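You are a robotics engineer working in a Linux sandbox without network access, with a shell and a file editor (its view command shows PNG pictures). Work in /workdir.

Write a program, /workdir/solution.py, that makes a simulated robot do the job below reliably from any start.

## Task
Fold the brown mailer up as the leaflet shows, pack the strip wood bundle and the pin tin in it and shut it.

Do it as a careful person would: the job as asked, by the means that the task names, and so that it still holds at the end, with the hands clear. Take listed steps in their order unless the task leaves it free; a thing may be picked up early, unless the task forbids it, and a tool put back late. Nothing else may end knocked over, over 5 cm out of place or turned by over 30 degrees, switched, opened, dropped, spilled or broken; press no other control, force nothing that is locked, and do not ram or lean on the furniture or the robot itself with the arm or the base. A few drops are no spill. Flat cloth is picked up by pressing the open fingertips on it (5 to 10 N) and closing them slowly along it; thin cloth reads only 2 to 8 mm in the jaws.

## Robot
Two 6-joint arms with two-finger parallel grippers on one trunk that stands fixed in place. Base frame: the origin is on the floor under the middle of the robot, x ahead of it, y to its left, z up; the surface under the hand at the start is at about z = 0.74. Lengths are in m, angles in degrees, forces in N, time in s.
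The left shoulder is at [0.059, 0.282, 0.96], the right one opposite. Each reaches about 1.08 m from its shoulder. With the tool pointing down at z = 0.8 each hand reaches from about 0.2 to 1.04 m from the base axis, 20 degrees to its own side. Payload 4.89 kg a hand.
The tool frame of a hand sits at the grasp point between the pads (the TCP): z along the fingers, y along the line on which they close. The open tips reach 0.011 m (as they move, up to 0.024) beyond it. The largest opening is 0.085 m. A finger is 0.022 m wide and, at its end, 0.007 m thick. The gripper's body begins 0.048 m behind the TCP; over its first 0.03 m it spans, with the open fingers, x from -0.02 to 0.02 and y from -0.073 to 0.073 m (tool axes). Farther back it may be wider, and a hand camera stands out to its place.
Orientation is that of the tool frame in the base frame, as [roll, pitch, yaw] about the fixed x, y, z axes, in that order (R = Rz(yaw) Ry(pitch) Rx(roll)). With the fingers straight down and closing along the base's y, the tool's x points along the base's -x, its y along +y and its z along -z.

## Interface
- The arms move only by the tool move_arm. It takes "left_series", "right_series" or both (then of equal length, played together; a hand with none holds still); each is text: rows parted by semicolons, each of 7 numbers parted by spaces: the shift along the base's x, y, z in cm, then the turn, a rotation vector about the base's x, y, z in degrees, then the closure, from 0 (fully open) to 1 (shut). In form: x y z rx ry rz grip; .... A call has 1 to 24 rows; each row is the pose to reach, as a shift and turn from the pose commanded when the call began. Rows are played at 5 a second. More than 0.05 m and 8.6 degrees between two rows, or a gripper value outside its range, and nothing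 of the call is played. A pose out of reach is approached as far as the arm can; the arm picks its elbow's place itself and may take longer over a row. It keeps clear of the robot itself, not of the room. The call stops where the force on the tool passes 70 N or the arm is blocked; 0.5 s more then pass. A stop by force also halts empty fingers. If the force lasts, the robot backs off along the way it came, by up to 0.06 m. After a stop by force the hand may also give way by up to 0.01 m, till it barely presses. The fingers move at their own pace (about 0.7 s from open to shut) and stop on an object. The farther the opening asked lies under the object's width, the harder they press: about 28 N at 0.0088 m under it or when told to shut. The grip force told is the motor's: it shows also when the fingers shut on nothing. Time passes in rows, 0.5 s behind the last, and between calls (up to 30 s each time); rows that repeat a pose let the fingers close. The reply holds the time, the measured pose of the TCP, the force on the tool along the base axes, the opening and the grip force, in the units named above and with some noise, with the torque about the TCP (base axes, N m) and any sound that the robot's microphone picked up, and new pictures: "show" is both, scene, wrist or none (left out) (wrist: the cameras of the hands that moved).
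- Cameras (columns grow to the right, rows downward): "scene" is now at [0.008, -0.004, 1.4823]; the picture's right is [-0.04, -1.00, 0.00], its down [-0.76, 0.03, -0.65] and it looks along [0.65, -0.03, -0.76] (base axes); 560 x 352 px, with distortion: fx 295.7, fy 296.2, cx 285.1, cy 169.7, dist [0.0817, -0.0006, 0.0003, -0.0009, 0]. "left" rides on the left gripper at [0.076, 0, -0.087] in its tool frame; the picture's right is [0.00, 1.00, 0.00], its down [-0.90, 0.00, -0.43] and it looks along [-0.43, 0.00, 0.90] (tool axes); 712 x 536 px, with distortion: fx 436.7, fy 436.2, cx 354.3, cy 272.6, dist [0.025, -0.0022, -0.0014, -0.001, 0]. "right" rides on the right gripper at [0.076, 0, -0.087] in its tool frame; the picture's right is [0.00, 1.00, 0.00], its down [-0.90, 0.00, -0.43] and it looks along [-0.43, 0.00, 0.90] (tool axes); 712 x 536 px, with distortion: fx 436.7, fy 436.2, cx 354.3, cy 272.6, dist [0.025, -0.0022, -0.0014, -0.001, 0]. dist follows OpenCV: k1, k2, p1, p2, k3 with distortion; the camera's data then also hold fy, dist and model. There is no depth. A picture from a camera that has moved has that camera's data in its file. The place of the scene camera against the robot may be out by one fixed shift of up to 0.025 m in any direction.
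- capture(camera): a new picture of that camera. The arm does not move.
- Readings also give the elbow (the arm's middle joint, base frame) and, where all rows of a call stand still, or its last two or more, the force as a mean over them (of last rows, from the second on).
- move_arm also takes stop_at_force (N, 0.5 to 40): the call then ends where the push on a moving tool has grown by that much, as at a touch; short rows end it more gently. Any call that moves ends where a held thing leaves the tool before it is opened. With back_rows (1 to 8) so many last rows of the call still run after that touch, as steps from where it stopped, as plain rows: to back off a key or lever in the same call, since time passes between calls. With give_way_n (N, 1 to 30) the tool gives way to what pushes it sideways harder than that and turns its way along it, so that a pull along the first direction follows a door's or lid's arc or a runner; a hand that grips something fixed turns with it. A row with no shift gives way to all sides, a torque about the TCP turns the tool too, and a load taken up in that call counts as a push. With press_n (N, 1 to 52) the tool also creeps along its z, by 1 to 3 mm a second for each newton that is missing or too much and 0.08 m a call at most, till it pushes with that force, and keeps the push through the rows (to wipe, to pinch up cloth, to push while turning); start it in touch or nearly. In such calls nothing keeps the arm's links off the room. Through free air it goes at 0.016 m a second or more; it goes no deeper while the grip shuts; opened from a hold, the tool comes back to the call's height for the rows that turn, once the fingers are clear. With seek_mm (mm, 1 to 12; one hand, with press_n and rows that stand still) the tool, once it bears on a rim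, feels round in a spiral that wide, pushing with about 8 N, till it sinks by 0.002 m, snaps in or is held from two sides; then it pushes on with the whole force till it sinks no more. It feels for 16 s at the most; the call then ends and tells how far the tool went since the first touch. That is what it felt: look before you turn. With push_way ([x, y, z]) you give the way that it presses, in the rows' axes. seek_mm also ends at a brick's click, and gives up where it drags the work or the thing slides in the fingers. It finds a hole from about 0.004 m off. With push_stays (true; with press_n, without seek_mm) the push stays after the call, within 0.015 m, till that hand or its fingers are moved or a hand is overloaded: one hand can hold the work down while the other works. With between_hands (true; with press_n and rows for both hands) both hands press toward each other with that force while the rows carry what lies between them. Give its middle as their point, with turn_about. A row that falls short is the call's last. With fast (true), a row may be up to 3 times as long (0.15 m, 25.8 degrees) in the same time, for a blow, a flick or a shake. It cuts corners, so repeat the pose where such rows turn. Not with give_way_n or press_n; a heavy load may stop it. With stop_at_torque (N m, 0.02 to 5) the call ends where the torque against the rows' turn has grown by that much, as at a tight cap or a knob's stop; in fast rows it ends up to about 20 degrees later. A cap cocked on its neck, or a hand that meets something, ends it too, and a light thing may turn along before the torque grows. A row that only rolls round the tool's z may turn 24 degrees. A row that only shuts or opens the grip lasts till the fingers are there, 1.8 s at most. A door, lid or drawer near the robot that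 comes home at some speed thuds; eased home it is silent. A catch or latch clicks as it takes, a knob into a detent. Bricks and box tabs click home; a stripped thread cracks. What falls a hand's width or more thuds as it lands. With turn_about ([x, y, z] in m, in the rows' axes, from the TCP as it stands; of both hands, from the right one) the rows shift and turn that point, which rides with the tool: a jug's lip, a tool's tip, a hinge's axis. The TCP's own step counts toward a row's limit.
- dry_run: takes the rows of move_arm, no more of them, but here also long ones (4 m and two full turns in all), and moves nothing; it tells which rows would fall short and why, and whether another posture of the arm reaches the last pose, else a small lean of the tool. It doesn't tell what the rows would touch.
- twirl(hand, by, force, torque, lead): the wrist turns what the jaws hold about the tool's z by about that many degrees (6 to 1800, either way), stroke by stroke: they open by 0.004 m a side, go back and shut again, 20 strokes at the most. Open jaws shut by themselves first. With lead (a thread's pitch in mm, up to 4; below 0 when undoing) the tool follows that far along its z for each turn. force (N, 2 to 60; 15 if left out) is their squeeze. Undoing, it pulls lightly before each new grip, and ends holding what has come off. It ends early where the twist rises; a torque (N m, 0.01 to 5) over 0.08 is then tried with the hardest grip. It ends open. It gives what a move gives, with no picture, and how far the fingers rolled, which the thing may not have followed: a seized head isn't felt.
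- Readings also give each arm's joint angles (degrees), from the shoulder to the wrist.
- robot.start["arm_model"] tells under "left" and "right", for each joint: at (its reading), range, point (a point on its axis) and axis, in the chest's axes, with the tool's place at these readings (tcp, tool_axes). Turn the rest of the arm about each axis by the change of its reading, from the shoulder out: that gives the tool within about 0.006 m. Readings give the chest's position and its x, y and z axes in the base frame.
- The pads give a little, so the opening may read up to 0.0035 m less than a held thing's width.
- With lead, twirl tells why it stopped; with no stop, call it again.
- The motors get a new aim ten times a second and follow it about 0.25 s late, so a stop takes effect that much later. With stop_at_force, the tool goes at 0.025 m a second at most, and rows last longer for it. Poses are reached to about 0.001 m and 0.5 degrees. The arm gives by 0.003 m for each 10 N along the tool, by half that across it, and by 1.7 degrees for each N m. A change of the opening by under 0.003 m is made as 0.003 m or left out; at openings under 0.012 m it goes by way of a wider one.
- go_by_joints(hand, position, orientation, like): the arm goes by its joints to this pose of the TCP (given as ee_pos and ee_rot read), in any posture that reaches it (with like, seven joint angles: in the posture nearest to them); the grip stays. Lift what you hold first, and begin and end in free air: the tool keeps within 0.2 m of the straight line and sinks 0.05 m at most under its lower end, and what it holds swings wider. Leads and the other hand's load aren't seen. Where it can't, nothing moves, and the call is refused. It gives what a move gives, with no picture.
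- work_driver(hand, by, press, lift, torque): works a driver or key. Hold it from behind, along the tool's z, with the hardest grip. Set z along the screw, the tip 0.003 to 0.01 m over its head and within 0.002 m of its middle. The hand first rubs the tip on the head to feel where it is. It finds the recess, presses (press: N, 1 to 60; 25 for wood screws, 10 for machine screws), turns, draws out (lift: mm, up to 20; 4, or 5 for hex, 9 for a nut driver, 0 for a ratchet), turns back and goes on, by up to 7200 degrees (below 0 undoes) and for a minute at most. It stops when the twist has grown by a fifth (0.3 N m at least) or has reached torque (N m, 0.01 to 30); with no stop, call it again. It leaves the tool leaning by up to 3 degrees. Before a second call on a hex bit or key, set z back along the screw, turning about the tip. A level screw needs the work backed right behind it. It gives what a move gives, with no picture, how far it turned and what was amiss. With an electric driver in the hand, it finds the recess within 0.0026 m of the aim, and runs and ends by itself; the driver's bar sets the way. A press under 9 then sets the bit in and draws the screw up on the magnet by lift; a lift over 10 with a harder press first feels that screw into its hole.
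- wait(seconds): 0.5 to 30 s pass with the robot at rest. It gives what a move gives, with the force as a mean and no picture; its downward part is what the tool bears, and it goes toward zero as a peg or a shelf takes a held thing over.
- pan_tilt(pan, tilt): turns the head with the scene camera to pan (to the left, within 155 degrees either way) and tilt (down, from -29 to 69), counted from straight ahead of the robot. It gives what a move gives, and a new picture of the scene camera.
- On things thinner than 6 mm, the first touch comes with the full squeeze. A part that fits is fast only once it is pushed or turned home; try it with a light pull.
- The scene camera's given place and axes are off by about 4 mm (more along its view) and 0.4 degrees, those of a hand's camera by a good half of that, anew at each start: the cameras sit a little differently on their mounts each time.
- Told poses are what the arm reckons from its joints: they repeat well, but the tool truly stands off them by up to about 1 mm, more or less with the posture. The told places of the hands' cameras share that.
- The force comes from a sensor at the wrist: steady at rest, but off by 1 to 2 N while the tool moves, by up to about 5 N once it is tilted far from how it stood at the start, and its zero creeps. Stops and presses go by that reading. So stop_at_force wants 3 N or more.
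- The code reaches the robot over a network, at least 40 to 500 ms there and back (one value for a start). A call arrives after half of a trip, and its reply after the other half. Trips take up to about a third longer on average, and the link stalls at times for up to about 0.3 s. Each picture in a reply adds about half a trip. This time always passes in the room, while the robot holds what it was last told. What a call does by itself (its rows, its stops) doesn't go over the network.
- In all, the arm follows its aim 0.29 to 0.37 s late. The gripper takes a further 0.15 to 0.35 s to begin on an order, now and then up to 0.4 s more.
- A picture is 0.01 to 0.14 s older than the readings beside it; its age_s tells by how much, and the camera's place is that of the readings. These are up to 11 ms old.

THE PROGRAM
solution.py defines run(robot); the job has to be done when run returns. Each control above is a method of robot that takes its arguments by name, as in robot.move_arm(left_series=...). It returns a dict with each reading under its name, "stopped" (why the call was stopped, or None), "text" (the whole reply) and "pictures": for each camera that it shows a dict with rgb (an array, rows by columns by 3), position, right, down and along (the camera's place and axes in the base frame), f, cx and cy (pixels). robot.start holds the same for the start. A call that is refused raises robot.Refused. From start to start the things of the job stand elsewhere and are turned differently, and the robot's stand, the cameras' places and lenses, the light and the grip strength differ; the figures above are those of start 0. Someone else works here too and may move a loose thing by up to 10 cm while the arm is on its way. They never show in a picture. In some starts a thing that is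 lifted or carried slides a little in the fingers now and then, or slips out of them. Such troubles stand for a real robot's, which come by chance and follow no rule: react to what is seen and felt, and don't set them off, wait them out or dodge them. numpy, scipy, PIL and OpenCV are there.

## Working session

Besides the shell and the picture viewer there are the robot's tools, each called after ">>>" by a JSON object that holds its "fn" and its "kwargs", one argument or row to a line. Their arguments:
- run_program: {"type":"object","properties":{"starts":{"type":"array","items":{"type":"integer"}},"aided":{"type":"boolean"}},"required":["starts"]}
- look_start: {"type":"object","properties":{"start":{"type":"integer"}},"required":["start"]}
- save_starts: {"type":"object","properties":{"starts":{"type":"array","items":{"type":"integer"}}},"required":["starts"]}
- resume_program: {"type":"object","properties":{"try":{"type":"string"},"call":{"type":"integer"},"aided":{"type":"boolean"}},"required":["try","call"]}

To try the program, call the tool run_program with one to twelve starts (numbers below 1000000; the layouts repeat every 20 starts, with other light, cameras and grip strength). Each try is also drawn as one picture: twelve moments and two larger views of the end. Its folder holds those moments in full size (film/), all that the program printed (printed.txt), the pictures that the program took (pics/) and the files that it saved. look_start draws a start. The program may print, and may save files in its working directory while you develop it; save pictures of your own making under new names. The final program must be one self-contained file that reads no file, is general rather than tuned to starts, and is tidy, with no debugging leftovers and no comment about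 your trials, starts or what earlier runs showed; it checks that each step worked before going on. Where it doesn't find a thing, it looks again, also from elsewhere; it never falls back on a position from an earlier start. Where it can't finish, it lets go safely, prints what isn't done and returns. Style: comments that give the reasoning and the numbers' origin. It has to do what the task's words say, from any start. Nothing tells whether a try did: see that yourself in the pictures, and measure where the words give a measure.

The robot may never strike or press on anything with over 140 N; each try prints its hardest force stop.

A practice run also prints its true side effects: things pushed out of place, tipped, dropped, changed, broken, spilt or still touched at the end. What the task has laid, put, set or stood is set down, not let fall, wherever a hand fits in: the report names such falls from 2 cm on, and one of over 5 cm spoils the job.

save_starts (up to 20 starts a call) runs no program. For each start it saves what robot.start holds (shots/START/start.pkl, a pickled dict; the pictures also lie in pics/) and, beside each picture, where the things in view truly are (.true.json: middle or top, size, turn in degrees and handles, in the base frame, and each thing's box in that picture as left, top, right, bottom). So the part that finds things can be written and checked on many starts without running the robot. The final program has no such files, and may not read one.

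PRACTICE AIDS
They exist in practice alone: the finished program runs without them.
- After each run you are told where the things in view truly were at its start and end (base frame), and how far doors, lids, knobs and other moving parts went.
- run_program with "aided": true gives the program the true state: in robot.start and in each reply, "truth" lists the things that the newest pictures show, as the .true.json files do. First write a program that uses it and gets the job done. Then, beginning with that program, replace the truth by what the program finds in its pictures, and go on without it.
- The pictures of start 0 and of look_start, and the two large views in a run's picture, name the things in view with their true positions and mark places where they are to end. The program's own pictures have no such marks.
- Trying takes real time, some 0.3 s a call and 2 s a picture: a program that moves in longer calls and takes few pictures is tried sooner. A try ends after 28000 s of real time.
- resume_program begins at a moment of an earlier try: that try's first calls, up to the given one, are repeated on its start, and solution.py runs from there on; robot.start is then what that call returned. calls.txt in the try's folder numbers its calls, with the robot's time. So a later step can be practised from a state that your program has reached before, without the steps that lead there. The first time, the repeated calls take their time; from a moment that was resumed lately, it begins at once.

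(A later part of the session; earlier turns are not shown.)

```bash
cd /workdir && cat dev/core.py dev/model.py
```

```text
import math
import re

import cv2
import numpy as np
from scipy.spatial.transform import Rotation as Rot

HANDS = ("left", "right")
X, Y, Z = np.eye(3)


def sin(deg): return math.sin(math.radians(deg))
def cos(deg): return math.cos(math.radians(deg))
def vec(*v): return np.array(v, float)
def unit(v): return np.asarray(v, float) / np.linalg.norm(v)
def rot(axis, deg): return cv2.Rodrigues(unit(axis) * math.radians(deg))[0]
def other(hand): return HANDS[hand == "left"]
def side_of(hand): return -1 if hand == "left" else 1


def tool(camera, lean=None, deg=0.0):
    """Tool axes: fingers down with the camera toward `camera`, then the wrist leant toward `lean`."""
    x = unit(camera)
    R = np.column_stack([x, np.cross(-Z, x), -Z])
    return R if lean is None else rot(np.cross(Z, lean), deg) @ R


def reach(opening):
    return 23.8 - 57 * (0.9943 - math.sqrt(1 - (opening / 114 - 0.106) ** 2))


def backed(waypoint, by):
    """The waypoint, drawn back along the fingers."""
    p, R, opening = waypoint
    return p - by * R[:, 2], R, opening


def corners(opening):
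    """Corners of the finger ends in tool axes, counted from the middle between them."""
    g = opening / 2
    return vec(*[(x, s * y, z) for x in (-11, 11) for s in (-1, 1) for y, z in ((g, 0), (g + 6.5, 0), (g + 12.5, -5))])


class Frame:
    """A frame on the bench, lengths in mm."""
    def __init__(self, origin, yaw):
        self.o, self.yaw, self.R = np.array(origin, float), yaw, rot(Z, yaw)
    def out(self, q): return self.o + np.asarray(q, float) @ self.R.T
    def into(self, p): return (np.asarray(p, float) - self.o) @ self.R
    def pose(self, q, R, opening=0.0, at=None):
        """Waypoint that has the tool's point `at` (default: between the finger ends) at q."""
        at = vec(0, 0, reach(opening)) if at is None else np.asarray(at, float)
        return self.out(q) - self.R @ R @ at, self.R @ R, opening


class Mishap(Exception):
    """Something didn't go as planned: the hands let go, and the robot looks before it tries again."""


class Arms:
    def __init__(self, robot):
        self.robot = robot
        self.last = robot.start
        self.aim = {h: self.pose(h) for h in HANDS}
        self.opening = {h: min(85.0, self.gap(h)) for h in HANDS}
        self.carrying = False

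    def pose(self, h):
        return 1000 * vec(*self.last[h + "_ee_pos"]), Rot.from_euler("xyz", self.last[h + "_ee_rot"], degrees=True).as_matrix()

    def point(self, h, at=None):
        p, R = self.pose(h)
        return p + R @ (vec(0, 0, reach(self.opening[h])) if at is None else np.asarray(at, float))

    def force(self, h): return vec(*self.last[h + "_contact_force"])
    def gap(self, h): return 1000 * self.last[h + "_opening"]
    def here(self, h, opening=None): return (*self.aim[h], self.opening[h] if opening is None else opening)
    def shifted(self, h, by): return (self.aim[h][0] + by, self.aim[h][1], self.opening[h])

    def rows(self, h, path, step, turn):
        p, R = self.aim[h]
        rows = []
        for q, S, opening in path:
            rv = Rot.from_matrix(S @ R.T).as_rotvec()
            n = max(1, math.ceil(np.linalg.norm(q - p) / step - 1e-6), math.ceil(math.degrees(np.linalg.norm(rv)) / turn - 1e-6))
            rows += [(p + (q - p) * i / n, Rot.from_rotvec(rv * i / n).as_matrix() @ R, opening) for i in range(1, n + 1)]
            p, R = q, S
        return rows

    def play(self, plans, free, options):
        """One call of move_arm. Returns why it stopped, if it did."""
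        series = {}
        for h, rows in plans.items():
            p0, R0 = self.aim[h]
            series[h + "_series"] = ";".join(
                " ".join("%.4f" % v for v in (*(p - p0) / 10, *Rot.from_matrix(R @ R0.T).as_rotvec(degrees=True), 1 - o / 85))
                for p, R, o in rows)
        self.last = self.robot.move_arm(**series, **options)
        stopped = self.last["stopped"] or ("out of reach" if "out of reach" in self.last["text"] else None)
        for h, rows in plans.items():
            start = self.aim[h][0]
            p, R, self.opening[h] = rows[-1]
            now, turned = self.pose(h)
            if stopped and "row's line" in stopped and np.linalg.norm(p - start) > 0:
                way = unit(p - start)
                p = start + way * np.dot(now - start, way)
            elif stopped:
                p, R = now, turned
            elif "press_n" in options:
                way = vec(*options["push_way"])
                give = 0.15 + 0.15 * np.dot(way, R[:, 2]) ** 2
                p = p + way * (np.dot(now - p, way) - give * np.dot(self.force(h), way))
            elif free:
                p, R = (p + now) / 2, Rot.from_rotvec(Rot.from_matrix(turned @ R.T).as_rotvec() / 2).as_matrix() @ R
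            self.aim[h] = p, R
        return stopped

    def move(self, paths, step=40.0, turn=8.0, free=False, **options):
        while True:
            plans = {h: self.rows(h, path, step, turn) for h, path in paths.items()}
            n = max(len(rows) for rows in plans.values())
            plans = {h: rows + rows[-1:] * (n - len(rows)) for h, rows in plans.items()}
            done = min(n, 24)
            stopped = self.play({h: rows[:done] for h, rows in plans.items()}, free and done == n, options)
            if stopped and "left the tool" in stopped and not self.carrying:
                row = re.search(r"row (\d+)", stopped)
                done, stopped = (int(row.group(1)) if row else done) - 1, None
            if stopped and "as was asked" not in stopped:
                raise Mishap(stopped)
            if stopped or done == n:
                return stopped is not None
            crept = {h: self.aim[h][0] - rows[done - 1][0] if "press_n" in options and done else 0 for h, rows in plans.items()}
            paths = {h: [(p + crept[h], R, opening) for p, R, opening in rows[done:]] for h, rows in plans.items()}

    def go(self, h, path, **options):
        return self.move({h: path}, **options)

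    def touch(self, h, way, most, force=3.0):
        return self.go(h, [self.shifted(h, unit(way) * most)], step=1.5, stop_at_force=force)

    def press(self, h, way, force, rows=4, **options):
        self.go(h, [self.here(h)] * rows, press_n=force, push_way=[float(v) for v in unit(way)], **options)


# ---------------------------------------------------------------- the mailer
# Box frame: origin under the middle of the base, u to the right, v toward the lid, z up.
U, V = X, Y
HALF = 1.4      # half the card's thickness; the creases lie in its middle


def blank():
    """name: (parent, point on its crease, way outward, outline), all as the blank lies flat."""
    def whole(half):
        return half + [(-u, v) for u, v in reversed(half)]
    panels = {
        "base": (None, None, None, whole([(95.5, -51.5), (95.5, 51.5)])),
        "front": ("base", (0, -51.5), (0, -1), whole([(92.5, -112.3), (92.5, -51.5)])),
        "back": ("base", (0, 51.5), (0, 1), whole([(92.5, 51.5), (92.5, 112.3)])),
        "lid": ("back", (0, 112.3), (0, 1), whole([(84.5, 112.3), (84.5, 211.5)])),
        "flap": ("lid", (0, 211.5), (0, 1), whole([(80, 211.5), (80, 244.5), (73.5, 260), (58, 266.5)]))}
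    for hand in HANDS:
        s = side_of(hand)
        parts = {
            "outer": ("base", 95.5, 0, [(95.5, -53), (156.5, -53), (156.5, 53), (95.5, 53)]),
            "top": (hand + " outer", 156.5, 0, [(156.5, -49), (163.5, -49), (163.5, 49), (156.5, 49)]),
            "inner": (hand + " top", 163.5, 0, [(163.5, -49), (222.5, -46), (222.5, 46), (163.5, 49)]),
            "front ear": ("front", 92.5, -51.5, [(92.5, -110), (115, -110), (140, -94), (140, -54), (92.5, -54)]),
            "back ear": ("back", 92.5, 51.5, [(92.5, 54), (140, 54), (140, 94), (115, 110), (92.5, 110)]),
            "wing": ("lid", 84.5, 112.3, [(84.5, 114), (104, 120), (119.5, 132), (136.5, 159), (136.5, 187), (84.5, 205)])}
        for name, (parent, u, v, outline) in parts.items():
            panels[hand + " " + name] = (parent, (s * u, v), (s, 0), [(s * a, b) for a, b in outline[::s]])
    return panels


PANELS = blank()


def placed(angles):
    """Each panel's (R, t) that takes its flat points to the box frame."""
    poses = {}
    for name, (parent, point, out, _) in PANELS.items():
        if parent is None:
            poses[name] = np.eye(3), np.zeros(3)
        else:
            R, t = poses[parent]
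            S, p = rot((out[1], -out[0], 0), angles.get(name, 0.0)), vec(*point, HALF)
            poses[name] = R @ S, t + R @ (p - S @ p)
    return poses


def crease(name, angles):
    """A point on the panel's crease, the way outward along the panel, and the way it folds (its inner normal)."""
    R, t = placed(angles)[name]
    _, point, out, _ = PANELS[name]
    return t + R @ vec(*point, HALF), R @ vec(*out, 0), R[:, 2]


def prism(outline, height):
    return vec(*[(u, v, z) for u, v in outline for z in (0, height)])


SLABS = {name: prism(outline, 2 * HALF) for name, (_, _, _, outline) in PANELS.items()}
HINGES = list(PANELS)[1:]


def slabs(box, angles):
    """The corners of each panel, in the base frame."""
    return [box.out(SLABS[name] @ R.T + t) for name, (R, t) in placed(angles).items()]
```

```bash
cd /workdir && cat dev/see.py dev/bench.py
```

```text
# ---------------------------------------------------------------- seeing
class Picture:
    """A picture freed of its lens's distortion, with maps from -1 (no) to 1 (yes) of what each pixel shows."""

    def __init__(self, camera, shot, error, shrink=1):
        self.camera, self.error = camera, error
        self.place, self.axes = 1000 * vec(*shot["position"]), vec(shot["right"], shot["down"], shot["along"])
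        lens = vec((shot["f"], 0, shot["cx"]), (0, shot.get("fy", shot["f"]), shot["cy"]), (0, 0, 1))
        self.lens = lens / vec(shrink, shrink, 1)[:, None]
        raw = cv2.blur(np.asarray(shot["rgb"], np.float32), (shrink, shrink))
        size = raw.shape[1] // shrink, raw.shape[0] // shrink
        grid = cv2.initUndistortRectifyMap(lens, vec(*shot.get("dist", [0] * 5)), None, self.lens, size, cv2.CV_32F)
        rgb = cv2.remap(raw, *grid, cv2.INTER_LINEAR, borderMode=cv2.BORDER_REPLICATE)
        self.seen = np.zeros(rgb.shape[:2], np.uint8)
        self.seen[3:-3, 3:-3] = 1
        if camera in HANDS:
            self.seen[self.fill([(finger - CAMERA) @ CAMERA_AXES.T @ self.axes + self.place for finger in FINGERS]) > 0] = 0
        coarse = cv2.blur(rgb, (9, 9))[::4, ::4]
        green = np.log(coarse + 100) @ (-0.7, 1, -0.3)
        table = np.log(np.median(coarse[green > np.percentile(green, 85)], axis=0) + 6)
        r, g, b = cv2.split(np.log(cv2.GaussianBlur(rgb, (0, 0), 0.6) + 6) - table)
        self.light = g
        self.maps = {name: np.clip(value, -1, 1) * self.seen for name, value in (
            ("card", np.minimum((r - b - 0.26) / 0.12, (r - g - 0.21) / 0.1)),
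            ("stuff", (r - g - 0.16) / 0.1),
            ("blue", (b - (r + g) / 2 - 0.3) / 0.2))}

    def project(self, points, error=None):
        error = self.error if error is None else error
        q = ((points - self.place) @ self.axes.T - error[:3]) @ cv2.Rodrigues(np.radians(error[3:]))[0] @ self.lens.T
        return q[..., :2] / np.maximum(q[..., 2:], 5)

    def ground(self, pixels, z):
        """Where the rays through these pixels meet the level z."""
        place = self.place + self.error[:3] @ self.axes
        rays = np.c_[pixels, np.ones(len(pixels))] @ np.linalg.inv(self.lens).T @ cv2.Rodrigues(np.radians(self.error[3:]))[0].T @ self.axes
        return place + rays * (z - place[2]) / rays[:, 2:]

    def fill(self, solids):
        return paint(self.seen.shape, [self.project(solid) for solid in solids])

    def hide(self, solids):
        shown = 1 - cv2.dilate(self.fill(solids), np.ones((5, 5)))
        self.seen, self.maps = self.seen * shown, {name: image * shown for name, image in self.maps.items()}

    def score(self, clue, solids):
        return cv2.sumElems(cv2.bitwise_and(self.maps[clue], self.maps[clue], mask=self.fill(solids)))[0]

    def outline(self, shapes):
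        """Points on the common outline of convex shapes, as weights of their corners, and the outward normals there."""
        mask, pixels = paint(self.seen.shape, shapes), np.concatenate(shapes)
        weights, normals, first = [np.zeros((0, len(pixels)))], [np.zeros((0, 2))], 0
        for shape in shapes:
            hull = first + cv2.convexHull(shape.astype(np.float32), returnPoints=False)[:, 0]
            first += len(shape)
            for a, b in zip(hull, np.roll(hull, -1)):
                along = pixels[b] - pixels[a]
                n = round(min(np.linalg.norm(along), 600) / 4 + 0.1)
                if n:
                    w = np.zeros((n, len(pixels)))
                    w[:, b] = (np.arange(n) + 0.5) / n
                    w[:, a] = 1 - w[:, b]
                    weights.append(w)
                    normals.append(np.tile(unit((along[1], -along[0])), (n, 1)))
        weights, normals = np.concatenate(weights), np.concatenate(normals)
        if not len(weights):
            return weights, normals
        across = (weights @ pixels)[:, None] + normals[:, None] * vec(-4, 2, 4)[:, None]
        keep = (sample(mask, across)[:, 1:].max(1) == 0) & (sample(self.seen, across).min(1) > 0)
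        return weights[keep], normals[keep]

    def border(self, clue, points, normals, most):
        """How far along the normals the clue ends, and how plainly (0 to 1)."""
        steps = np.arange(-most - 3, most + 3.1, 0.5)
        lines = points[:, None] + normals[:, None] * steps[:, None]
        sideways = normals[:, None, ::-1] * (1, -1)
        profile = np.mean([sample(self.maps[clue], lines + k * sideways) for k in (-1.3, 0, 1.3)], axis=0)
        windows = np.lib.stride_tricks.sliding_window_view(profile, 13, axis=1)
        inner, outer = windows[..., :4].mean(2), windows[..., 9:].mean(2)
        drop = windows[..., :6].mean(2) - windows[..., 7:].mean(2) - 0.5 * (steps[6:-6] / most) ** 2
        each, best = np.arange(len(points)), drop.argmax(1)
        inner, outer = inner[each, best], outer[each, best]
        share = (windows[each, best, 4:9].mean(1) - outer) / np.maximum(inner - outer, 0.5)
        miss = steps[6 + best] + 2.5 * (share - 0.5)
        bright = sample(self.light, points[:, None] + normals[:, None] * (miss[:, None] + (-1.5, 1.5))[..., None]) @ (1, -1)
        return miss - np.clip(0.8 * (bright - 0.3), -0.8, 0.8), np.clip(np.minimum(inner, -outer) * 2, 0, 1)


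def paint(size, shapes):
    mask = np.zeros(size, np.uint8)
    for shape in shapes:
        cv2.fillConvexPoly(mask, cv2.convexHull(np.round(16 * np.clip(shape, -3000, 3000)).astype(np.int32)), 1, shift=4)
    return mask


def sample(image, pixels):
    return cv2.remap(image, np.ascontiguousarray(pixels, np.float32), None, cv2.INTER_LINEAR)


def fit(pictures, clue, shapes, start, spread):
    """The figures near `start` (give or take `spread`) with which shapes(figures) match the clue's outline in the pictures,
    and the share of the outline that is then found in its place."""
    x = start = np.asarray(start, float)
    for most in (12, 8, 5, 3, 3):
        now = shapes(x)
        nudged = [shapes(x + 0.05 * nudge) for nudge in np.eye(len(x))]
        slopes, misses, plain = [], [], []
        for k, picture in enumerate(pictures):
            pixels = np.concatenate(now[k])
            weights, normals = picture.outline(now[k])
            if len(weights):
                miss, sure = picture.border(clue, weights @ pixels, normals, most)
                slopes.append(np.column_stack([np.sum(weights @ (np.concatenate(n[k]) - pixels) * normals, axis=1) / 0.05 for n in nudged]))
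                misses.append(miss)
                plain.append(sure)
        if not slopes:
            return x, 0.0
        slopes, misses, plain = map(np.concatenate, (slopes, misses, plain))
        change, hold = np.zeros(len(x)), np.asarray(spread, float) ** -2
        for _ in range(4):
            trust = plain / (1 + ((misses - slopes @ change) / (0.3 * most)) ** 2) / 4
            change = np.linalg.solve(slopes.T * trust @ slopes + np.diag(hold), slopes.T @ (trust * misses) + hold * (start - x))
        x = x + change
    return x, float(np.mean((plain > 0.5) & (np.abs(misses - slopes @ change) < 2)))


def plan_view(picture, image, z):
    """An image in the picture's pixels as it falls on the level z, on the cells of BENCH."""
    return sample(image, picture.project(np.dstack([BENCH, np.full(BENCH.shape[:2], z)])))


def locate(picture, box, angles, swivel=180):
    """The mailer's frame to about a cell, wherever it lies: its outline at each turn is slid over the plan view."""
    view, found = plan_view(picture, picture.maps["card"], box.o[2]), []
    r = 400 // CELL
    view = np.pad(view, r)
    for yaw in box.yaw + np.arange(-swivel, swivel, 4):
        shapes = [(picture.ground(picture.project(slab), box.o[2]) - box.o)[:, :2] / CELL + r for slab in slabs(Frame(box.o, yaw), angles)]
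        mask = paint((2 * r + 1, 2 * r + 1), shapes)
        _, best, _, cell = cv2.minMaxLoc(cv2.matchTemplate(view, 2 * mask.astype(np.float32) - cv2.dilate(mask, np.ones((9, 9))), cv2.TM_CCORR))
        found.append((best, yaw, cell))
    _, yaw, (i, j) = max(found)
    return Frame((*BENCH[j, i], box.o[2]), (yaw + 180) % 360 - 180)


CAMERA = vec(76, 0, -87)
CAMERA_AXES = vec((0, 1, 0), (-0.902, 0, -0.431), (-0.431, 0, 0.902))
FINGERS = [vec(*[(x * w, s * y, z) for x in (-1, 1) for w, ys, z in ((12, (39, 52), 14), (18, (39, 80), -45)) for y in ys]) for s in (-1, 1)]
TABLE = 740
CELL = 5
BENCH = np.dstack(np.meshgrid(np.arange(200, 1000, CELL), np.arange(-700, 700, CELL))).astype(float)


class Eyes:
    def __init__(self, robot):
        self.robot = robot
        self.errors = {camera: np.zeros(6) for camera in ("scene", *HANDS)}

    def capture(self, camera, shrink=1):
        return Picture(camera, self.robot.capture(camera=camera)["pictures"][camera], self.errors[camera], shrink)

    def calibrate(self, pictures, box, angles):
        cameras = list(self.errors)

        def shapes(x):
            solids = slabs(Frame((x[0], x[1], box.o[2]), x[2]), angles)
            errors = dict(zip(cameras, x[3:].reshape(-1, 6)))
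            return [[picture.project(solid, errors[picture.camera]) for solid in solids] for picture in pictures]

        spread = [30, 30, 5] + [15] * 3 + [0.5] * 3 + ([2.5] * 3 + [0.3] * 3) * 2
        x, match = fit(pictures, "card", shapes, np.r_[box.o[:2], box.yaw, np.zeros(18)], spread)
        for camera, error in zip(cameras, x[3:].reshape(-1, 6)):
            self.errors[camera][:] = error
        return Frame((x[0], x[1], box.o[2]), x[2]), match


def refine(pictures, box, angles, bent):
    def shapes(x):
        solids = slabs(Frame((x[0], x[1], box.o[2]), x[2]), dict(zip(HINGES, x[3:])))
        return [[picture.project(solid) for solid in solids] for picture in pictures]

    x, match = fit(pictures, "card", shapes, [*box.o[:2], box.yaw] + [angles[name] for name in HINGES], [10, 10, 3] + [8 if name in bent else 0.7 for name in HINGES])
    return Frame((x[0], x[1], box.o[2]), x[2]), dict(zip(HINGES, x[3:])), match


def swing(pictures, box, guesses, names):
    """Each named crease is tried over its whole swing, from each guess: the angles that cover most card and least else."""
    def worth(angles):
        solids = slabs(box, angles)
        return sum(picture.score("card", solids) for picture in pictures) - 3 * sum(abs(angles[name] - guesses[0][name]) for name in names)

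    results = []
    for angles in guesses:
        for steps in (np.arange(-120, 121, 10), np.arange(-8, 9, 4)):
            for name in names:
                angles = max(({**angles, name: angles[name] + step} for step in steps if -90 <= angles[name] + step <= 125), key=worth)
        results.append(angles)
    return max(results, key=worth)


class Thing:
    def __init__(self, name, clue, outline, height, grip):
        self.name, self.clue, self.solid, self.grip = name, clue, prism(outline, height), grip
        self.length, self.width, self.height = np.ptp(self.solid, axis=0)
        self.frame, self.packed = None, False

    def find(self, picture, mailer):
        """Where on the bench the picture shows the thing, or None."""
        if self.clue == "stuff":
            picture.hide(mailer)
        level = TABLE + self.height / 2
        clue, light = (plan_view(picture, image, level) for image in (picture.maps[self.clue], np.clip(picture.light, -1.2, 0.3)))
        card = plan_view(picture, picture.maps["card"], level)
        found = []
        for yaw in range(0, 180 if self.length > self.width else 1, 6):
            def patch(scale, wider=0):
                return cv2.dilate(paint((41, 41), [(self.solid * scale @ rot(Z, yaw).T)[:, :2] / CELL + 20]), np.ones((2 * wider + 1,) * 2)).astype(np.float32)
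            inside, around, label = patch(0.9), patch(1, 4) - patch(1, 2), patch((0.35, 0.7, 1))
            contrast = inside / inside.sum() - around / around.sum()
            score = cv2.filter2D(clue, -1, contrast)
            if self.clue == "stuff":
                score += np.minimum(cv2.filter2D(light, -1, contrast), 0) - 0.5 * np.maximum(cv2.filter2D(card, -1, label / label.sum()), 0)
            _, best, _, cell = cv2.minMaxLoc(score)
            found.append((best, yaw, cell))
        best, yaw, (i, j) = max(found)
        return self.refine([picture], Frame((*BENCH[j, i], TABLE), yaw)) if best > 1.25 else None

    def refine(self, pictures, frame):
        def placed_at(x):
            return Frame((x[0], x[1], frame.o[2]), x[2])

        x, match = fit(pictures, self.clue, lambda x: [[picture.project(placed_at(x).out(self.solid))] for picture in pictures], (*frame.o[:2], frame.yaw), (20, 20, 10))
        return placed_at(x) if match > 0.5 else None


# ---------------------------------------------------------------- getting about and looking
BASE = Frame((0, 0, 0), 0)
SQUARE = -90
SIDE_VIEW = (290, -60, 400), (0, 40), 16
FRONT_VIEW = (150, -130, 420), (150, 100), 0
HAND = vec(*[(x, s * y, z) for s in (-1, 1) for xs, y, z in (((-15, 15), 50, 25), ((-60, 100), 75, -70), ((-60, 100), 60, -260)) for x in xs])


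class Moved(Mishap):
    """A thing isn't where it was last seen."""


class Bench:
    def __init__(self, robot):
        self.robot, self.arms, self.eyes = robot, Arms(robot), Eyes(robot)
        self.box = None
        self.angles = dict.fromkeys(HINGES, 0.0)
        self.expected, self.locked = {}, set()
        self.pictures, self.holder = {}, None
        self.bundle = Thing("strip wood bundle", "stuff", [(65, 18), (-65, 18), (-65, -18), (65, -18)], 17, 6)
        self.tin = Thing("pin tin", "blue", [(25 * cos(a), 25 * sin(a)) for a in range(0, 360, 30)], 18, 2.5)

    def headroom(self):
        """A height at which the finger ends pass over the mailer, as it was seen or as the step leaves it."""
        solids = slabs(self.box, self.angles) + slabs(self.box, {**self.angles, **self.expected})
        return max(np.concatenate(solids)[:, 2].max(), TABLE + 62) + 35

    def rise(self, h):
        A = self.arms
        return [A.shifted(h, max(self.headroom() - A.point(h)[2], 0) * Z)]

    def travel(self, h, *path):
        """Over everything on the bench to a place above the first waypoint, then along the waypoints."""
        p, R, opening = path[0]
        above = vec(p[0], p[1], max(p[2], self.headroom() + 20)), R, opening
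        self.arms.go(h, self.rise(h) + [above, *path], free=True)

    def park(self, *hands, view=SIDE_VIEW):
        """The hands wait high beside the mailer, open, their cameras on it."""
        (u, v, z), toward, tilt = view
        desk, paths = Frame(self.box.o, SQUARE), {}
        for h in hands:
            s = side_of(h)
            back = unit((s * (u - toward[0]), v - toward[1], 0))
            goal = desk.pose(vec(s * u, v, z), tool(back, back, tilt), 85, CAMERA)
            if np.linalg.norm(goal[0] - self.arms.aim[h][0]) > 5:
                paths[h] = self.rise(h) + [goal]
        if paths:
            self.arms.move(paths, free=True)

    def both_views(self, view=SIDE_VIEW):
        self.park(*HANDS, view=view)
        self.pictures = {h: self.eyes.capture(h) for h in HANDS}
        return list(self.pictures.values())

    def head_views(self):
        yield self.eyes.capture("scene")
        for pan, tilt in ((25, 50), (-25, 50), (0, 62), (0, 50)):
            self.robot.pan_tilt(pan=pan, tilt=tilt)
            yield self.eyes.capture("scene")

    def survey(self):
        """Finds the blank from the head, then fits it and all three cameras' errors to five pictures."""
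        for head in self.head_views():
            head.error[:] = 0
            self.box = rough = locate(head, Frame((600, 0, TABLE), SQUARE), self.angles)
            if refine([head], rough, self.angles, [])[2] < 0.4:
                continue
            pictures = self.both_views(FRONT_VIEW) + self.both_views()
            head = self.eyes.capture("scene")
            self.box = locate(pictures[-1], rough, self.angles, 60)
            head.error[:3] = head.axes @ (self.box.o - locate(head, self.box, self.angles, 12).o)
            self.box, match = self.eyes.calibrate(pictures + [head], self.box, self.angles)
            if match > 0.8:
                return
        raise Mishap("the flat mailer wasn't found")

    def look(self):
        """Measures where the mailer stands and how far each crease is folded."""
        worked = [name for name in self.expected if name not in self.locked]
        guesses = [{**self.angles, **self.expected}, self.angles]
        bent = [name for name in HINGES if name in worked or abs(self.angles[name]) > 5 and name not in self.locked]
        for attempt, view in enumerate((SIDE_VIEW, SIDE_VIEW, FRONT_VIEW, SIDE_VIEW)):
            pictures = self.both_views(view)
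            box, angles, match = refine(pictures, self.box, swing(pictures, self.box, guesses, bent if attempt else worked), bent)
            if match > 0.8 and view is SIDE_VIEW:
                self.box, self.angles, self.expected = box, {**angles, **dict.fromkeys(self.locked, 90.0)}, {}
                return
            fits = [refine(pictures, locate(picture, locate(picture, self.box, guess, 48), guess, 12), guess, bent) for picture in pictures for guess in guesses]
            self.box = max([(box, angles, match)] + fits, key=lambda found: found[2])[0]
        raise Mishap("the mailer isn't in a shape that is known")

    def watch(self, h):
        """The waiting hand's camera hasn't moved since the last look: where card and table have changed places, the mailer has."""
        before, now = self.pictures[h], self.eyes.capture(h)
        p, R = self.arms.pose(other(h))
        now.hide([p + HAND @ R.T])
        near = cv2.dilate(now.fill(slabs(self.box, self.angles)), np.ones((61, 61)))
        changed = near * sum((a.maps["card"] > 0.5) & (b.maps["stuff"] < -0.5) for a, b in ((before, now), (now, before)))
        if cv2.erode(changed.astype(np.uint8), np.ones((3, 3))).sum() > 150:
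            raise Moved("the mailer was moved")

    def correct(self, shift):
        """The mailer was felt this far from where it was seen: later looks allow for that."""
        for picture in self.pictures.values():
            picture.error[:3] += picture.axes @ shift

    def search(self, thing):
        def views():
            yield self.eyes.capture("scene")
            yield from self.both_views(FRONT_VIEW)
            yield from self.head_views()

        for picture in views():
            thing.frame = thing.find(picture, slabs(self.box, self.angles))
            if thing.frame:
                return
        raise Mishap("the %s wasn't found" % thing.name)
```

```bash
cd /workdir && cat dev/job.py
```

```text
# ---------------------------------------------------------------- folding
def side_parts(h):
    """The creases that stand square once this side wall is locked."""
    return ["front", "back"] + [h + " " + part for part in ("outer", "top", "inner", "front ear", "back ear")]


class Edge:
    """A free edge of the flat blank by which the panel `name` is raised, with the fingers' insides at a and b."""

    def __init__(self, name, a, b, camera):
        self.name = name
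        self.hinge, self.out, _ = crease(name, {})
        a, b = vec(*a, HALF), vec(*b, HALF)
        self.middle, self.along, self.gap = (a + b) / 2, unit(a - b), np.linalg.norm(a - b)
        self.normal = self.outward(self.along)
        self.length = np.dot(self.middle - self.hinge, self.out) / np.dot(self.normal, self.out)
        self.camera = camera
        self.at = vec(-11 * camera, 0, reach(self.gap))

    def outward(self, along):
        normal = unit(np.cross(along, Z))
        return normal * np.sign(np.dot(normal, self.out))

    def turn(self, angle):
        return rot(np.cross(self.out, Z), angle)

    def axes(self, angle, lean):
        along = self.turn(angle) @ self.along
        normal = self.outward(along)
        up = unit(Z - along * along[2])
        x, z = self.camera * (normal * cos(lean) - up * sin(lean)), -(up * cos(lean) + normal * sin(lean))
        return np.column_stack([x, np.cross(z, x), z])

    def behind(self, box, angle, depth, lean):
        """Waypoint with the fingers' flat sides against the outer face of the panel, `depth` short of its edge."""
        S, R = self.turn(angle), self.axes(angle, lean)
        down = R[:, 2] if np.dot(R[:, 2], S[:, 2]) < 0 else -S @ self.normal
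        return box.pose(self.hinge + S @ (self.middle - self.hinge - HALF * Z) + depth * down, R, self.gap, self.at)


class Folder(Bench):
    def hold(self, h, u, v, R, force=25, z=None, opening=0):
        A, B = self.arms, self.box
        foot = vec(u, v, z or 2 * HALF - (corners(0) @ R.T)[:, 2].min())
        self.travel(h, B.pose(foot * (1, 1, 0) + 105 * Z, R, opening))
        self.watch(other(h))
        self.holder = h
        A.go(h, [B.pose(foot + 7 * Z, R, opening)], free=True)
        if not A.touch(h, -Z, 12, 4):
            raise Mishap("the holding hand met nothing")
        A.press(h, -Z, force, push_stays=True)

    def get_under(self, h, edge, rise, steps, push):
        A, B = self.arms, self.box
        R0, gap, out, along = edge.axes(0, 0), edge.gap, edge.normal, edge.along
        half = gap / 2 + 6.5
        lead = math.degrees(2.2 / (2 * half)) * np.cross(out, along)[2]
        most = math.degrees(math.asin(0.9 * rise / (2 * half)))

        def pose(q, roll, yaw, at):
            return B.pose(q, rot(Z, yaw * lead) @ rot(np.cross(along, Z), roll * most) @ R0, gap, at)

        def arc(z):
            return z * Z + (math.sqrt(edge.length ** 2 - z ** 2) + HALF * z / edge.length - edge.length) * out

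        q, at = edge.middle * [1, 1, 0] + half * along, edge.at + R0.T @ (half * along)
        self.travel(h, *[pose(q + 7 * out + z * Z, 0, 1, at) for z in (60, 5)])
        floor = B.into(A.point(h, at))[2] + 0.5 if A.touch(h, -Z, 8) else 0.0
        q = q + floor * Z
        A.go(h, [pose(q + 7 * out, 0, 1, at)])
        way = -B.R @ out
        if not A.touch(h, way, 14 + edge.length * (1 - cos(self.angles[edge.name])), 3):
            raise Mishap("the card's edge wasn't felt")
        A.press(h, way, push, 6)
        if abs(self.angles[edge.name]) < 3:
            self.correct(0.6 * way * np.clip(np.dot(A.point(h, at) - B.out(q), way), -3, 3))
        q = q + out * np.dot(B.into(A.aim[h][0] + A.aim[h][1] @ at) - q, out)
        path, height, k = [], 0.0, 1
        for _ in range(steps):
            path += [pose(q + arc(height + t * rise) - arc(height), k * t, k, at) for t in np.linspace(0.2, 1, 5)]
            q, height = q + arc(height + rise) - arc(height), height + rise
            path += [pose(q, k, k * t, at) for t in (0.5, 0)]
            at = at + R0.T @ (2 * half * (Z * math.tan(math.radians(most)) - k * along))
            q, k = B.into(path[-1][0] + path[-1][1] @ at), -k
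            path += [pose(q, -k * roll, k * yaw, at) for roll, yaw in ((1, 0.5), (1, 1), (0.67, 1), (0.33, 1), (0, 1))]
        A.go(h, path + [pose(q, 0, 0, at)] * 4, press_n=push, push_way=list(way))
        angle, depth = math.degrees(math.asin(height / edge.length)), edge.at[2] - at[2]
        offset = A.aim[h][0] - edge.behind(B, angle, depth, 0)[0] - 0.22 * push * way
        return angle, depth, offset

    def against(self, name, angles, shift, radius, R):
        """Waypoint with the shut fingers' ends against a panel's outer face, `radius` from its crease."""
        point, out, inward = crease(name, {**self.angles, **angles})
        return self.box.pose(point + shift + radius * out - (HALF + (corners(0) @ R.T @ inward).max()) * inward, R)

    def spot(self, name, u, v):
        """Where a point of the flat blank now is, in the box frame."""
        R, t = placed(self.angles)[name]
        return t + R @ vec(u, v, HALF)

    def hold_for_front(self, h):
        s = side_of(h)
        self.hold(h, -8 * s, 22, rot(V, 25 * s) @ tool(-V, V, 10), 38)

    def front_wall(self, h):
        A, B, s = self.arms, self.box, side_of(h)
        self.expected = {"front": 88, "left front ear": -39, "right front ear": -39}
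        edge = Edge("front", (57 * s, -112.3), (27 * s, -112.3), 1)

        def at(angle, depth=7, offset=0):
            p, R, opening = edge.behind(B, angle, np.interp(angle, (10, 40, 70, 120), (depth, 7, 12, 7)), np.interp(angle, (60, 110), (0, 12)))
            return p + offset * np.interp(angle, (50, 100), (1, 0)) + B.R @ U * s * np.interp(angle, (40, 120), (0, 20)), R, opening

        start, *grip = self.angles["front"] - 15,
        if start > 20:
            self.travel(h, at(start))
        else:
            start, *grip = self.get_under(h, edge, 6, 2, 9)
        A.go(h, [at(a, *grip) for a in np.arange(start + 4, 40, 4)])
        A.go(h, [at(a, *grip) for a in np.arange(43, 167, 7)] + [at(167)])
        A.press(h, B.R @ crease("front", {"front": 160})[2], 28, 6)
        A.go(h, [at(a) for a in range(155, 60, -12)])

    def hold_for_back(self, h):
        self.hold(h, 0, -18, tool(-V, -V, 15), 38)

    def lift_back(self, h):
        A, B, s = self.arms, self.box, side_of(h)
        self.expected = {"back": 44, "lid": 1}
        edge = Edge("back", (100 * s, 199.6), (126.5 * s, 190.5), -1)
        start, depth, offset = self.get_under(h, edge, 11, 2, 8)

        def at(angle):
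            p, R, opening = edge.behind(B, angle, depth + np.interp(angle, (12, 40, 80), (0, -4, 0)), 0)
            k = np.interp(angle, (32, 58), (0, 1))
            S = rot(B.R @ V, 14 * k * s)
            return p + (R - S @ R) @ edge.at + offset * np.interp(angle, (50, 100), (1, 0)) + B.R @ vec(7 * k * s, 0, -3 * k), S @ R, opening

        A.go(h, [at(a) for a in np.arange(start + 2, 21, 2)])
        A.go(h, [at(a) for a in np.arange(23, 45, 3)])
        A.go(h, [at(a) for a in np.arange(50, 107, 7)])
        A.go(h, [at(a) for a in range(96, 30, -12)])
        A.go(h, [A.shifted(h, B.R @ U * 45 * s)])

    def back_wall(self, h):
        A, B, s = self.arms, self.box, side_of(h)
        self.expected = {"back": 83, "lid": -36, "left back ear": -39, "right back ear": -39}

        def axes(lean):
            return rot(V, 22 * s) @ tool(s * U, V, lean)

        def at(angle):
            return self.against("back", {"back": angle}, 25 * s * U, 51, axes(np.interp(angle, (40, 110), (38, 46))))

        def free(v, z, lean):
            return B.pose(vec(25 * s, v, z), axes(lean))

        end = self.spot("flap", 0, 266.5)
        start = max(30, self.angles["back"] - 15)
        self.travel(h, free(min(end[1] + 72, 285), 60, 0))
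        A.go(h, [free(150, 20, 25), at(start)], step=15)
        A.go(h, [at(a) for a in np.arange(start + 6, 100, 7)])
        A.go(h, [at(a) for a in np.arange(105, 168, 6)] + [at(168)])
        A.press(h, B.R @ crease("back", {"back": 160})[2], 32, 8)
        A.go(h, [at(a) for a in range(155, 60, -12)] + [free(160, 20, 25), free(250, 50, 0)], step=20)

    def hold_inside(self, h, u=48):
        s = side_of(h)
        self.hold(h, u * s, -4, tool(s * U, s * U, 12))

    def ear(self, h, wall):
        A, B, s = self.arms, self.box, side_of(h)
        name, k = "%s %s ear" % (h, wall), 1 if wall == "front" else -1
        self.expected.update({name: 84, wall: self.angles[wall] - 6})
        shift = 17 * crease(wall, self.angles)[1]

        def axes(angle):
            return rot(Z, k * s * np.interp(angle, (0, 160), (-5, 15))) @ tool(-V, s * U, np.interp(angle, (0, 90), (42 if k > 0 else 52, 42)))

        def at(angle):
            return self.against(name, {name: angle}, shift, 33, axes(angle))

        rest = self.angles[name]
        start = max(rest - 30, 5)
        point, out, _ = crease(name, self.angles)
        first = at(start) if rest > 35 else B.pose(point + shift + 47.5 * out - 12 * s * U - k * (20 + max(rest, 0)) * V, axes(0))
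        self.travel(h, backed(first, 70), first)
        A.go(h, [at(a) for a in np.arange(start, 166, 11)] + [at(166)] * 2, step=12)
        A.go(h, [at(a) for a in range(150, 50, -15)] + [backed(at(55), 70)])

    def ears(self, h):
        for wall in ("front", "back"):
            if self.angles["%s %s ear" % (h, wall)] < 60:
                self.ear(h, wall)

    def hold_ears(self, h):
        A, B, s = self.arms, self.box, side_of(h)

        def at(v, above=-1.5):
            return B.pose(vec(96 * s, 0, 59.9 - 0.64 * max(29 - v, 0) + above), tool(s * U), 2 * v - 13)

        self.travel(h, at(33, 40))
        self.watch(other(h))
        self.holder, self.expected = h, {h + " outer": 30}
        A.go(h, [at(33, 8)], free=True)
        A.touch(h, -Z, 12, 3)
        A.go(h, [at(v) for v in np.arange(31.4, 23, -1.6)])
        A.go(h, [at(v) for v in np.arange(21.8, 13, -1.6)])
        A.press(h, -Z, 8, 6, push_stays=True)

    def lift_side(self, h):
        A, B, s = self.arms, self.box, side_of(h)
        self.expected = {h + " outer": 40, h + " top": 1, h + " inner": 1}
        edge = Edge(h + " outer", (222.5 * s, -20), (222.5 * s, 20), 1)
        start, depth, offset = self.get_under(h, edge, 11, 2, 5)

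        def at(angle):
            p, R, opening = edge.behind(B, angle, np.interp(angle, (start, 40, 80), (depth, 12, 20)), np.interp(angle, (start, 18, 55, 90), (0, 30, 30, 15)))
            return p + offset * np.interp(angle, (50, 100), (1, 0)), R, opening

        A.go(h, [at(a) for a in np.arange(start + 2, 21, 2)])
        A.go(h, [at(a) for a in np.arange(23, 45, 3)])
        A.go(h, [at(a) for a in np.arange(50, 93, 6)])
        A.go(h, [at(a) for a in range(80, 15, -10)])

    def roll_side(self, h):
        A, B, s = self.arms, self.box, side_of(h)
        self.expected.update(dict.fromkeys(side_parts(h), 90))
        R, out = tool(-V), s * U

        def at(outer, roll):
            top = min(roll / 2 + max(roll - 60, 0) / 2, 90)
            point, along, inward = crease(h + " inner", {h + " outer": outer, h + " top": top, h + " inner": roll - top})
            if outer + roll < 90:
                pad = point + 59 * along - 16 * Z + 15 * out
            else:
                ends = vec((0, 0, 0), (-6.5 * s, 0, 0), (-12.5 * s, 0, 5))
                pad = point + np.interp(roll, (90, 156), (42, 54)) * along - (HALF + (ends @ inward).max()) * inward
            opening = 64 if roll <= 90 else 96.9 + np.interp(roll, (90, 125, 180), (14, 2, 0)) - s * pad[0]
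            return B.pose(pad * [1, 0, 1] + opening / 2 * out - 6 * V, R, opening)

        outer, roll = self.angles[h + " outer"], self.angles[h + " top"] + self.angles[h + " inner"]
        end = self.spot(h + " inner", 222.5 * s, 0)
        self.travel(h, B.pose(end + 58 * out - 20 * Z - 6 * V, R, 64))
        A.go(h, [at(outer + (90 - outer) * k, roll + (40 - roll) * k) for k in np.linspace(0, 1, 12)], step=12)
        A.go(h, [at(90, roll) for roll in range(50, 91, 8)])
        A.go(h, [at(90, roll) for roll in range(96, 133, 6)])
        A.go(h, [at(90, roll) for roll in range(138, 157, 6)])

        def pinch(opening, z=10):
            return B.pose(vec(s * (96.9 - max(opening, 10) / 2), -6, z), R, opening)

        A.go(h, [pinch(o) for o in (27, 23.5, 20, 16.5, 13, 13)])
        A.go(h, [pinch(0)] * 2)
        A.press(h, -Z, 48, 8)
        A.go(h, [pinch(0, 5)] + [B.pose(vec(92 * s, -6, z), R, 24) for z in (5, 5, 80)] + [B.pose(vec(85 * s, -6, z), R) for z in (80, 71)], free=True)
        A.touch(h, -Z, 12)
        A.press(h, -Z, 12, 6)

    def wing(self, h):
        A, B, s = self.arms, self.box, side_of(h)
        name = h + " wing"
        self.expected = {name: 78, "lid": self.angles["lid"]}
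        up = crease("lid", self.angles)[1]
        tilt = rot(U, -0.8 * math.degrees(math.atan2(up[1], up[2])))

        def at(angle):
            return self.against(name, {name: angle}, 40 * up, 32, tilt @ rot(Z, -s * np.interp(angle, (0, 160), (-12, 12))) @ tool(-V, s * U, 45))

        start = self.angles[name] - 25
        self.travel(h, backed(at(start), 70), at(start))
        A.go(h, [at(a) for a in np.arange(start + 10, 90, 11)], step=12)
        A.go(h, [at(a) for a in np.arange(95, 180, 11)] + [at(180)] * 2, step=12)
        A.go(h, [at(a) for a in range(165, 50, -15)] + [backed(at(55), 70)])

    def hold_front(self, h):
        s = side_of(h)
        self.hold(h, 45 * s, -54, tool(-V, -V, 22), 25, 62, 45)

    def hold_side(self, h):
        s = side_of(h)
        self.hold(h, 101.5 * s, 0, tool(s * U, s * U, 10), 35, 63, 60)

    def flap(self, h, most=115):
        A, B, s = self.arms, self.box, side_of(h)
        self.expected = {"lid": 5, "flap": 57}

        def at(lid, fold):
            return self.against("flap", {"lid": lid, "flap": fold}, 30 * s * U, np.interp(fold, (0, 60), (46, 40)), tool(-V, s * U, 35))

        lid = self.angles["lid"]
        self.travel(h, at(lid - 12, 0))
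        A.go(h, [at(a, 0) for a in np.arange(lid - 5, 21, 5)] + [at(21, 0)])
        A.go(h, [at(21, f) for f in np.arange(8, 61, 8)])
        A.go(h, [at(21, f) for f in np.linspace(64, most, 8)] + [at(21, most)])
        A.go(h, [at(21, f) for f in np.linspace(most, 30, 8)] + [at(10, 20)])

    def wings_in(self, h):
        A, B, s = self.arms, self.box, side_of(h)
        self.expected = {"lid": 42, "left wing": 88, "right wing": 88}
        gap = 58

        def drive(lid, lean=45, back=0, up=0):
            ridge = crease("flap", {**self.angles, "lid": lid})[0]
            R = rot(Z, -20 * s) @ tool(-V, s * U, lean)
            upper = vec(0, s * gap / 2, reach(gap)) * [1, np.sign(-R[0, 1]), 1]
            return B.pose(ridge + (41 + back) * s * U + (1 + up + back) * Z, R, gap, upper)

        def poke(lid, back=0):
            point, out, _ = crease("lid", {**self.angles, "lid": lid})
            inward = crease("lid", {**self.angles, "lid": lid})[2]
            return B.pose(point + 58 * out + 27 * inward - (90 + back) * s * U, rot(Z, 20 * s) @ tool(-V, -s * U, 45))

        lid = self.angles["lid"]
        A.move({h: self.rise(h) + [drive(lid, back=80), drive(lid, back=25)], other(h): self.rise(other(h)) + [backed(poke(lid, 25), 110), poke(lid, 25)]}, free=True)
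        A.move({h: [drive(lid, up=6)], other(h): [poke(lid, 3)]}, step=5)
        for lids in ([lid] * 2, np.linspace(lid, 18, 6), np.linspace(21, 36, 6)):
            A.move({h: [drive(a) for a in lids], other(h): [poke(a) for a in lids]})
        A.move({h: [drive(40)], other(h): [poke(36, 30), backed(poke(36, 30), 60)]})
        A.go(h, [drive(a, np.interp(a, (40, 70), (45, 12))) for a in range(44, 81, 4)])
        A.go(h, [drive(a, 12, up=6) for a in range(70, 20, -8)] + [drive(22, 12, up=30)])

    def tuck(self, h):
        A, B, s = self.arms, self.box, side_of(h)
        self.expected = {"lid": 90, "flap": 88}

        def on(name, radius, lid, fold):
            point, out, inward = crease(name, {**self.angles, "lid": lid, "flap": fold})
            return point + radius * out - HALF * inward

        def astride(rear, front, up=0):
            y = s * unit(front - rear)
            R = np.column_stack([s * U, y, np.cross(s * U, y)])
            return B.pose((rear + front) / 2 + 8 * s * U + up * Z, R, np.linalg.norm(front - rear))

        def at(lid, fold, up=0):
            return astride(on("lid", 70, lid, 0), on("flap", 30, lid, fold), up)

        def free(lid, up=0):
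            rear = on("lid", 70, lid, 0)
            return astride(rear, vec(0, -66, max(rear[2] - 10, min(rear[2], 76))), up)

        lid, fold = self.angles["lid"], self.angles["flap"]
        self.travel(h, at(lid, fold, 10))
        A.go(h, [at(a, fold) for a in np.linspace(lid, 50, 4)])
        for folds in (np.linspace(fold, 84, 7), np.linspace(88, 119, 8)):
            A.go(h, [at(50, f) for f in folds])
        A.go(h, [at(a, 119) for a in np.arange(52, 67, 2)])
        A.go(h, [at(66, 106), free(67)])
        A.go(h, [free(a) for a in range(70, 89, 3)])
        A.press(h, -Z, 12, 8)
        A.go(h, [free(a, 3) for a in range(90, 60, -4)])

    def square(self, h, goal):
        A, B = self.arms, self.box
        R, foot = tool(side_of(h) * U), vec(0, -51.5, 28)
        self.travel(h, B.pose(foot + 70 * Z, R, 56))
        self.watch(other(h))
        A.go(h, [B.pose(foot, R, 56)], free=True)
        A.go(h, [B.pose(foot, R)] * 2)
        turn = (goal.yaw - B.yaw + 180) % 360 - 180
        path = [Frame(B.o + k * (goal.o - B.o), B.yaw + k * turn).pose(foot + 1.5 * Z, R) for k in np.linspace(0, 1, 7)]
        self.box = goal
        A.go(h, path + [goal.pose(foot, R)] + [goal.pose(foot, R, 40)] * 2, step=15, turn=5)
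```

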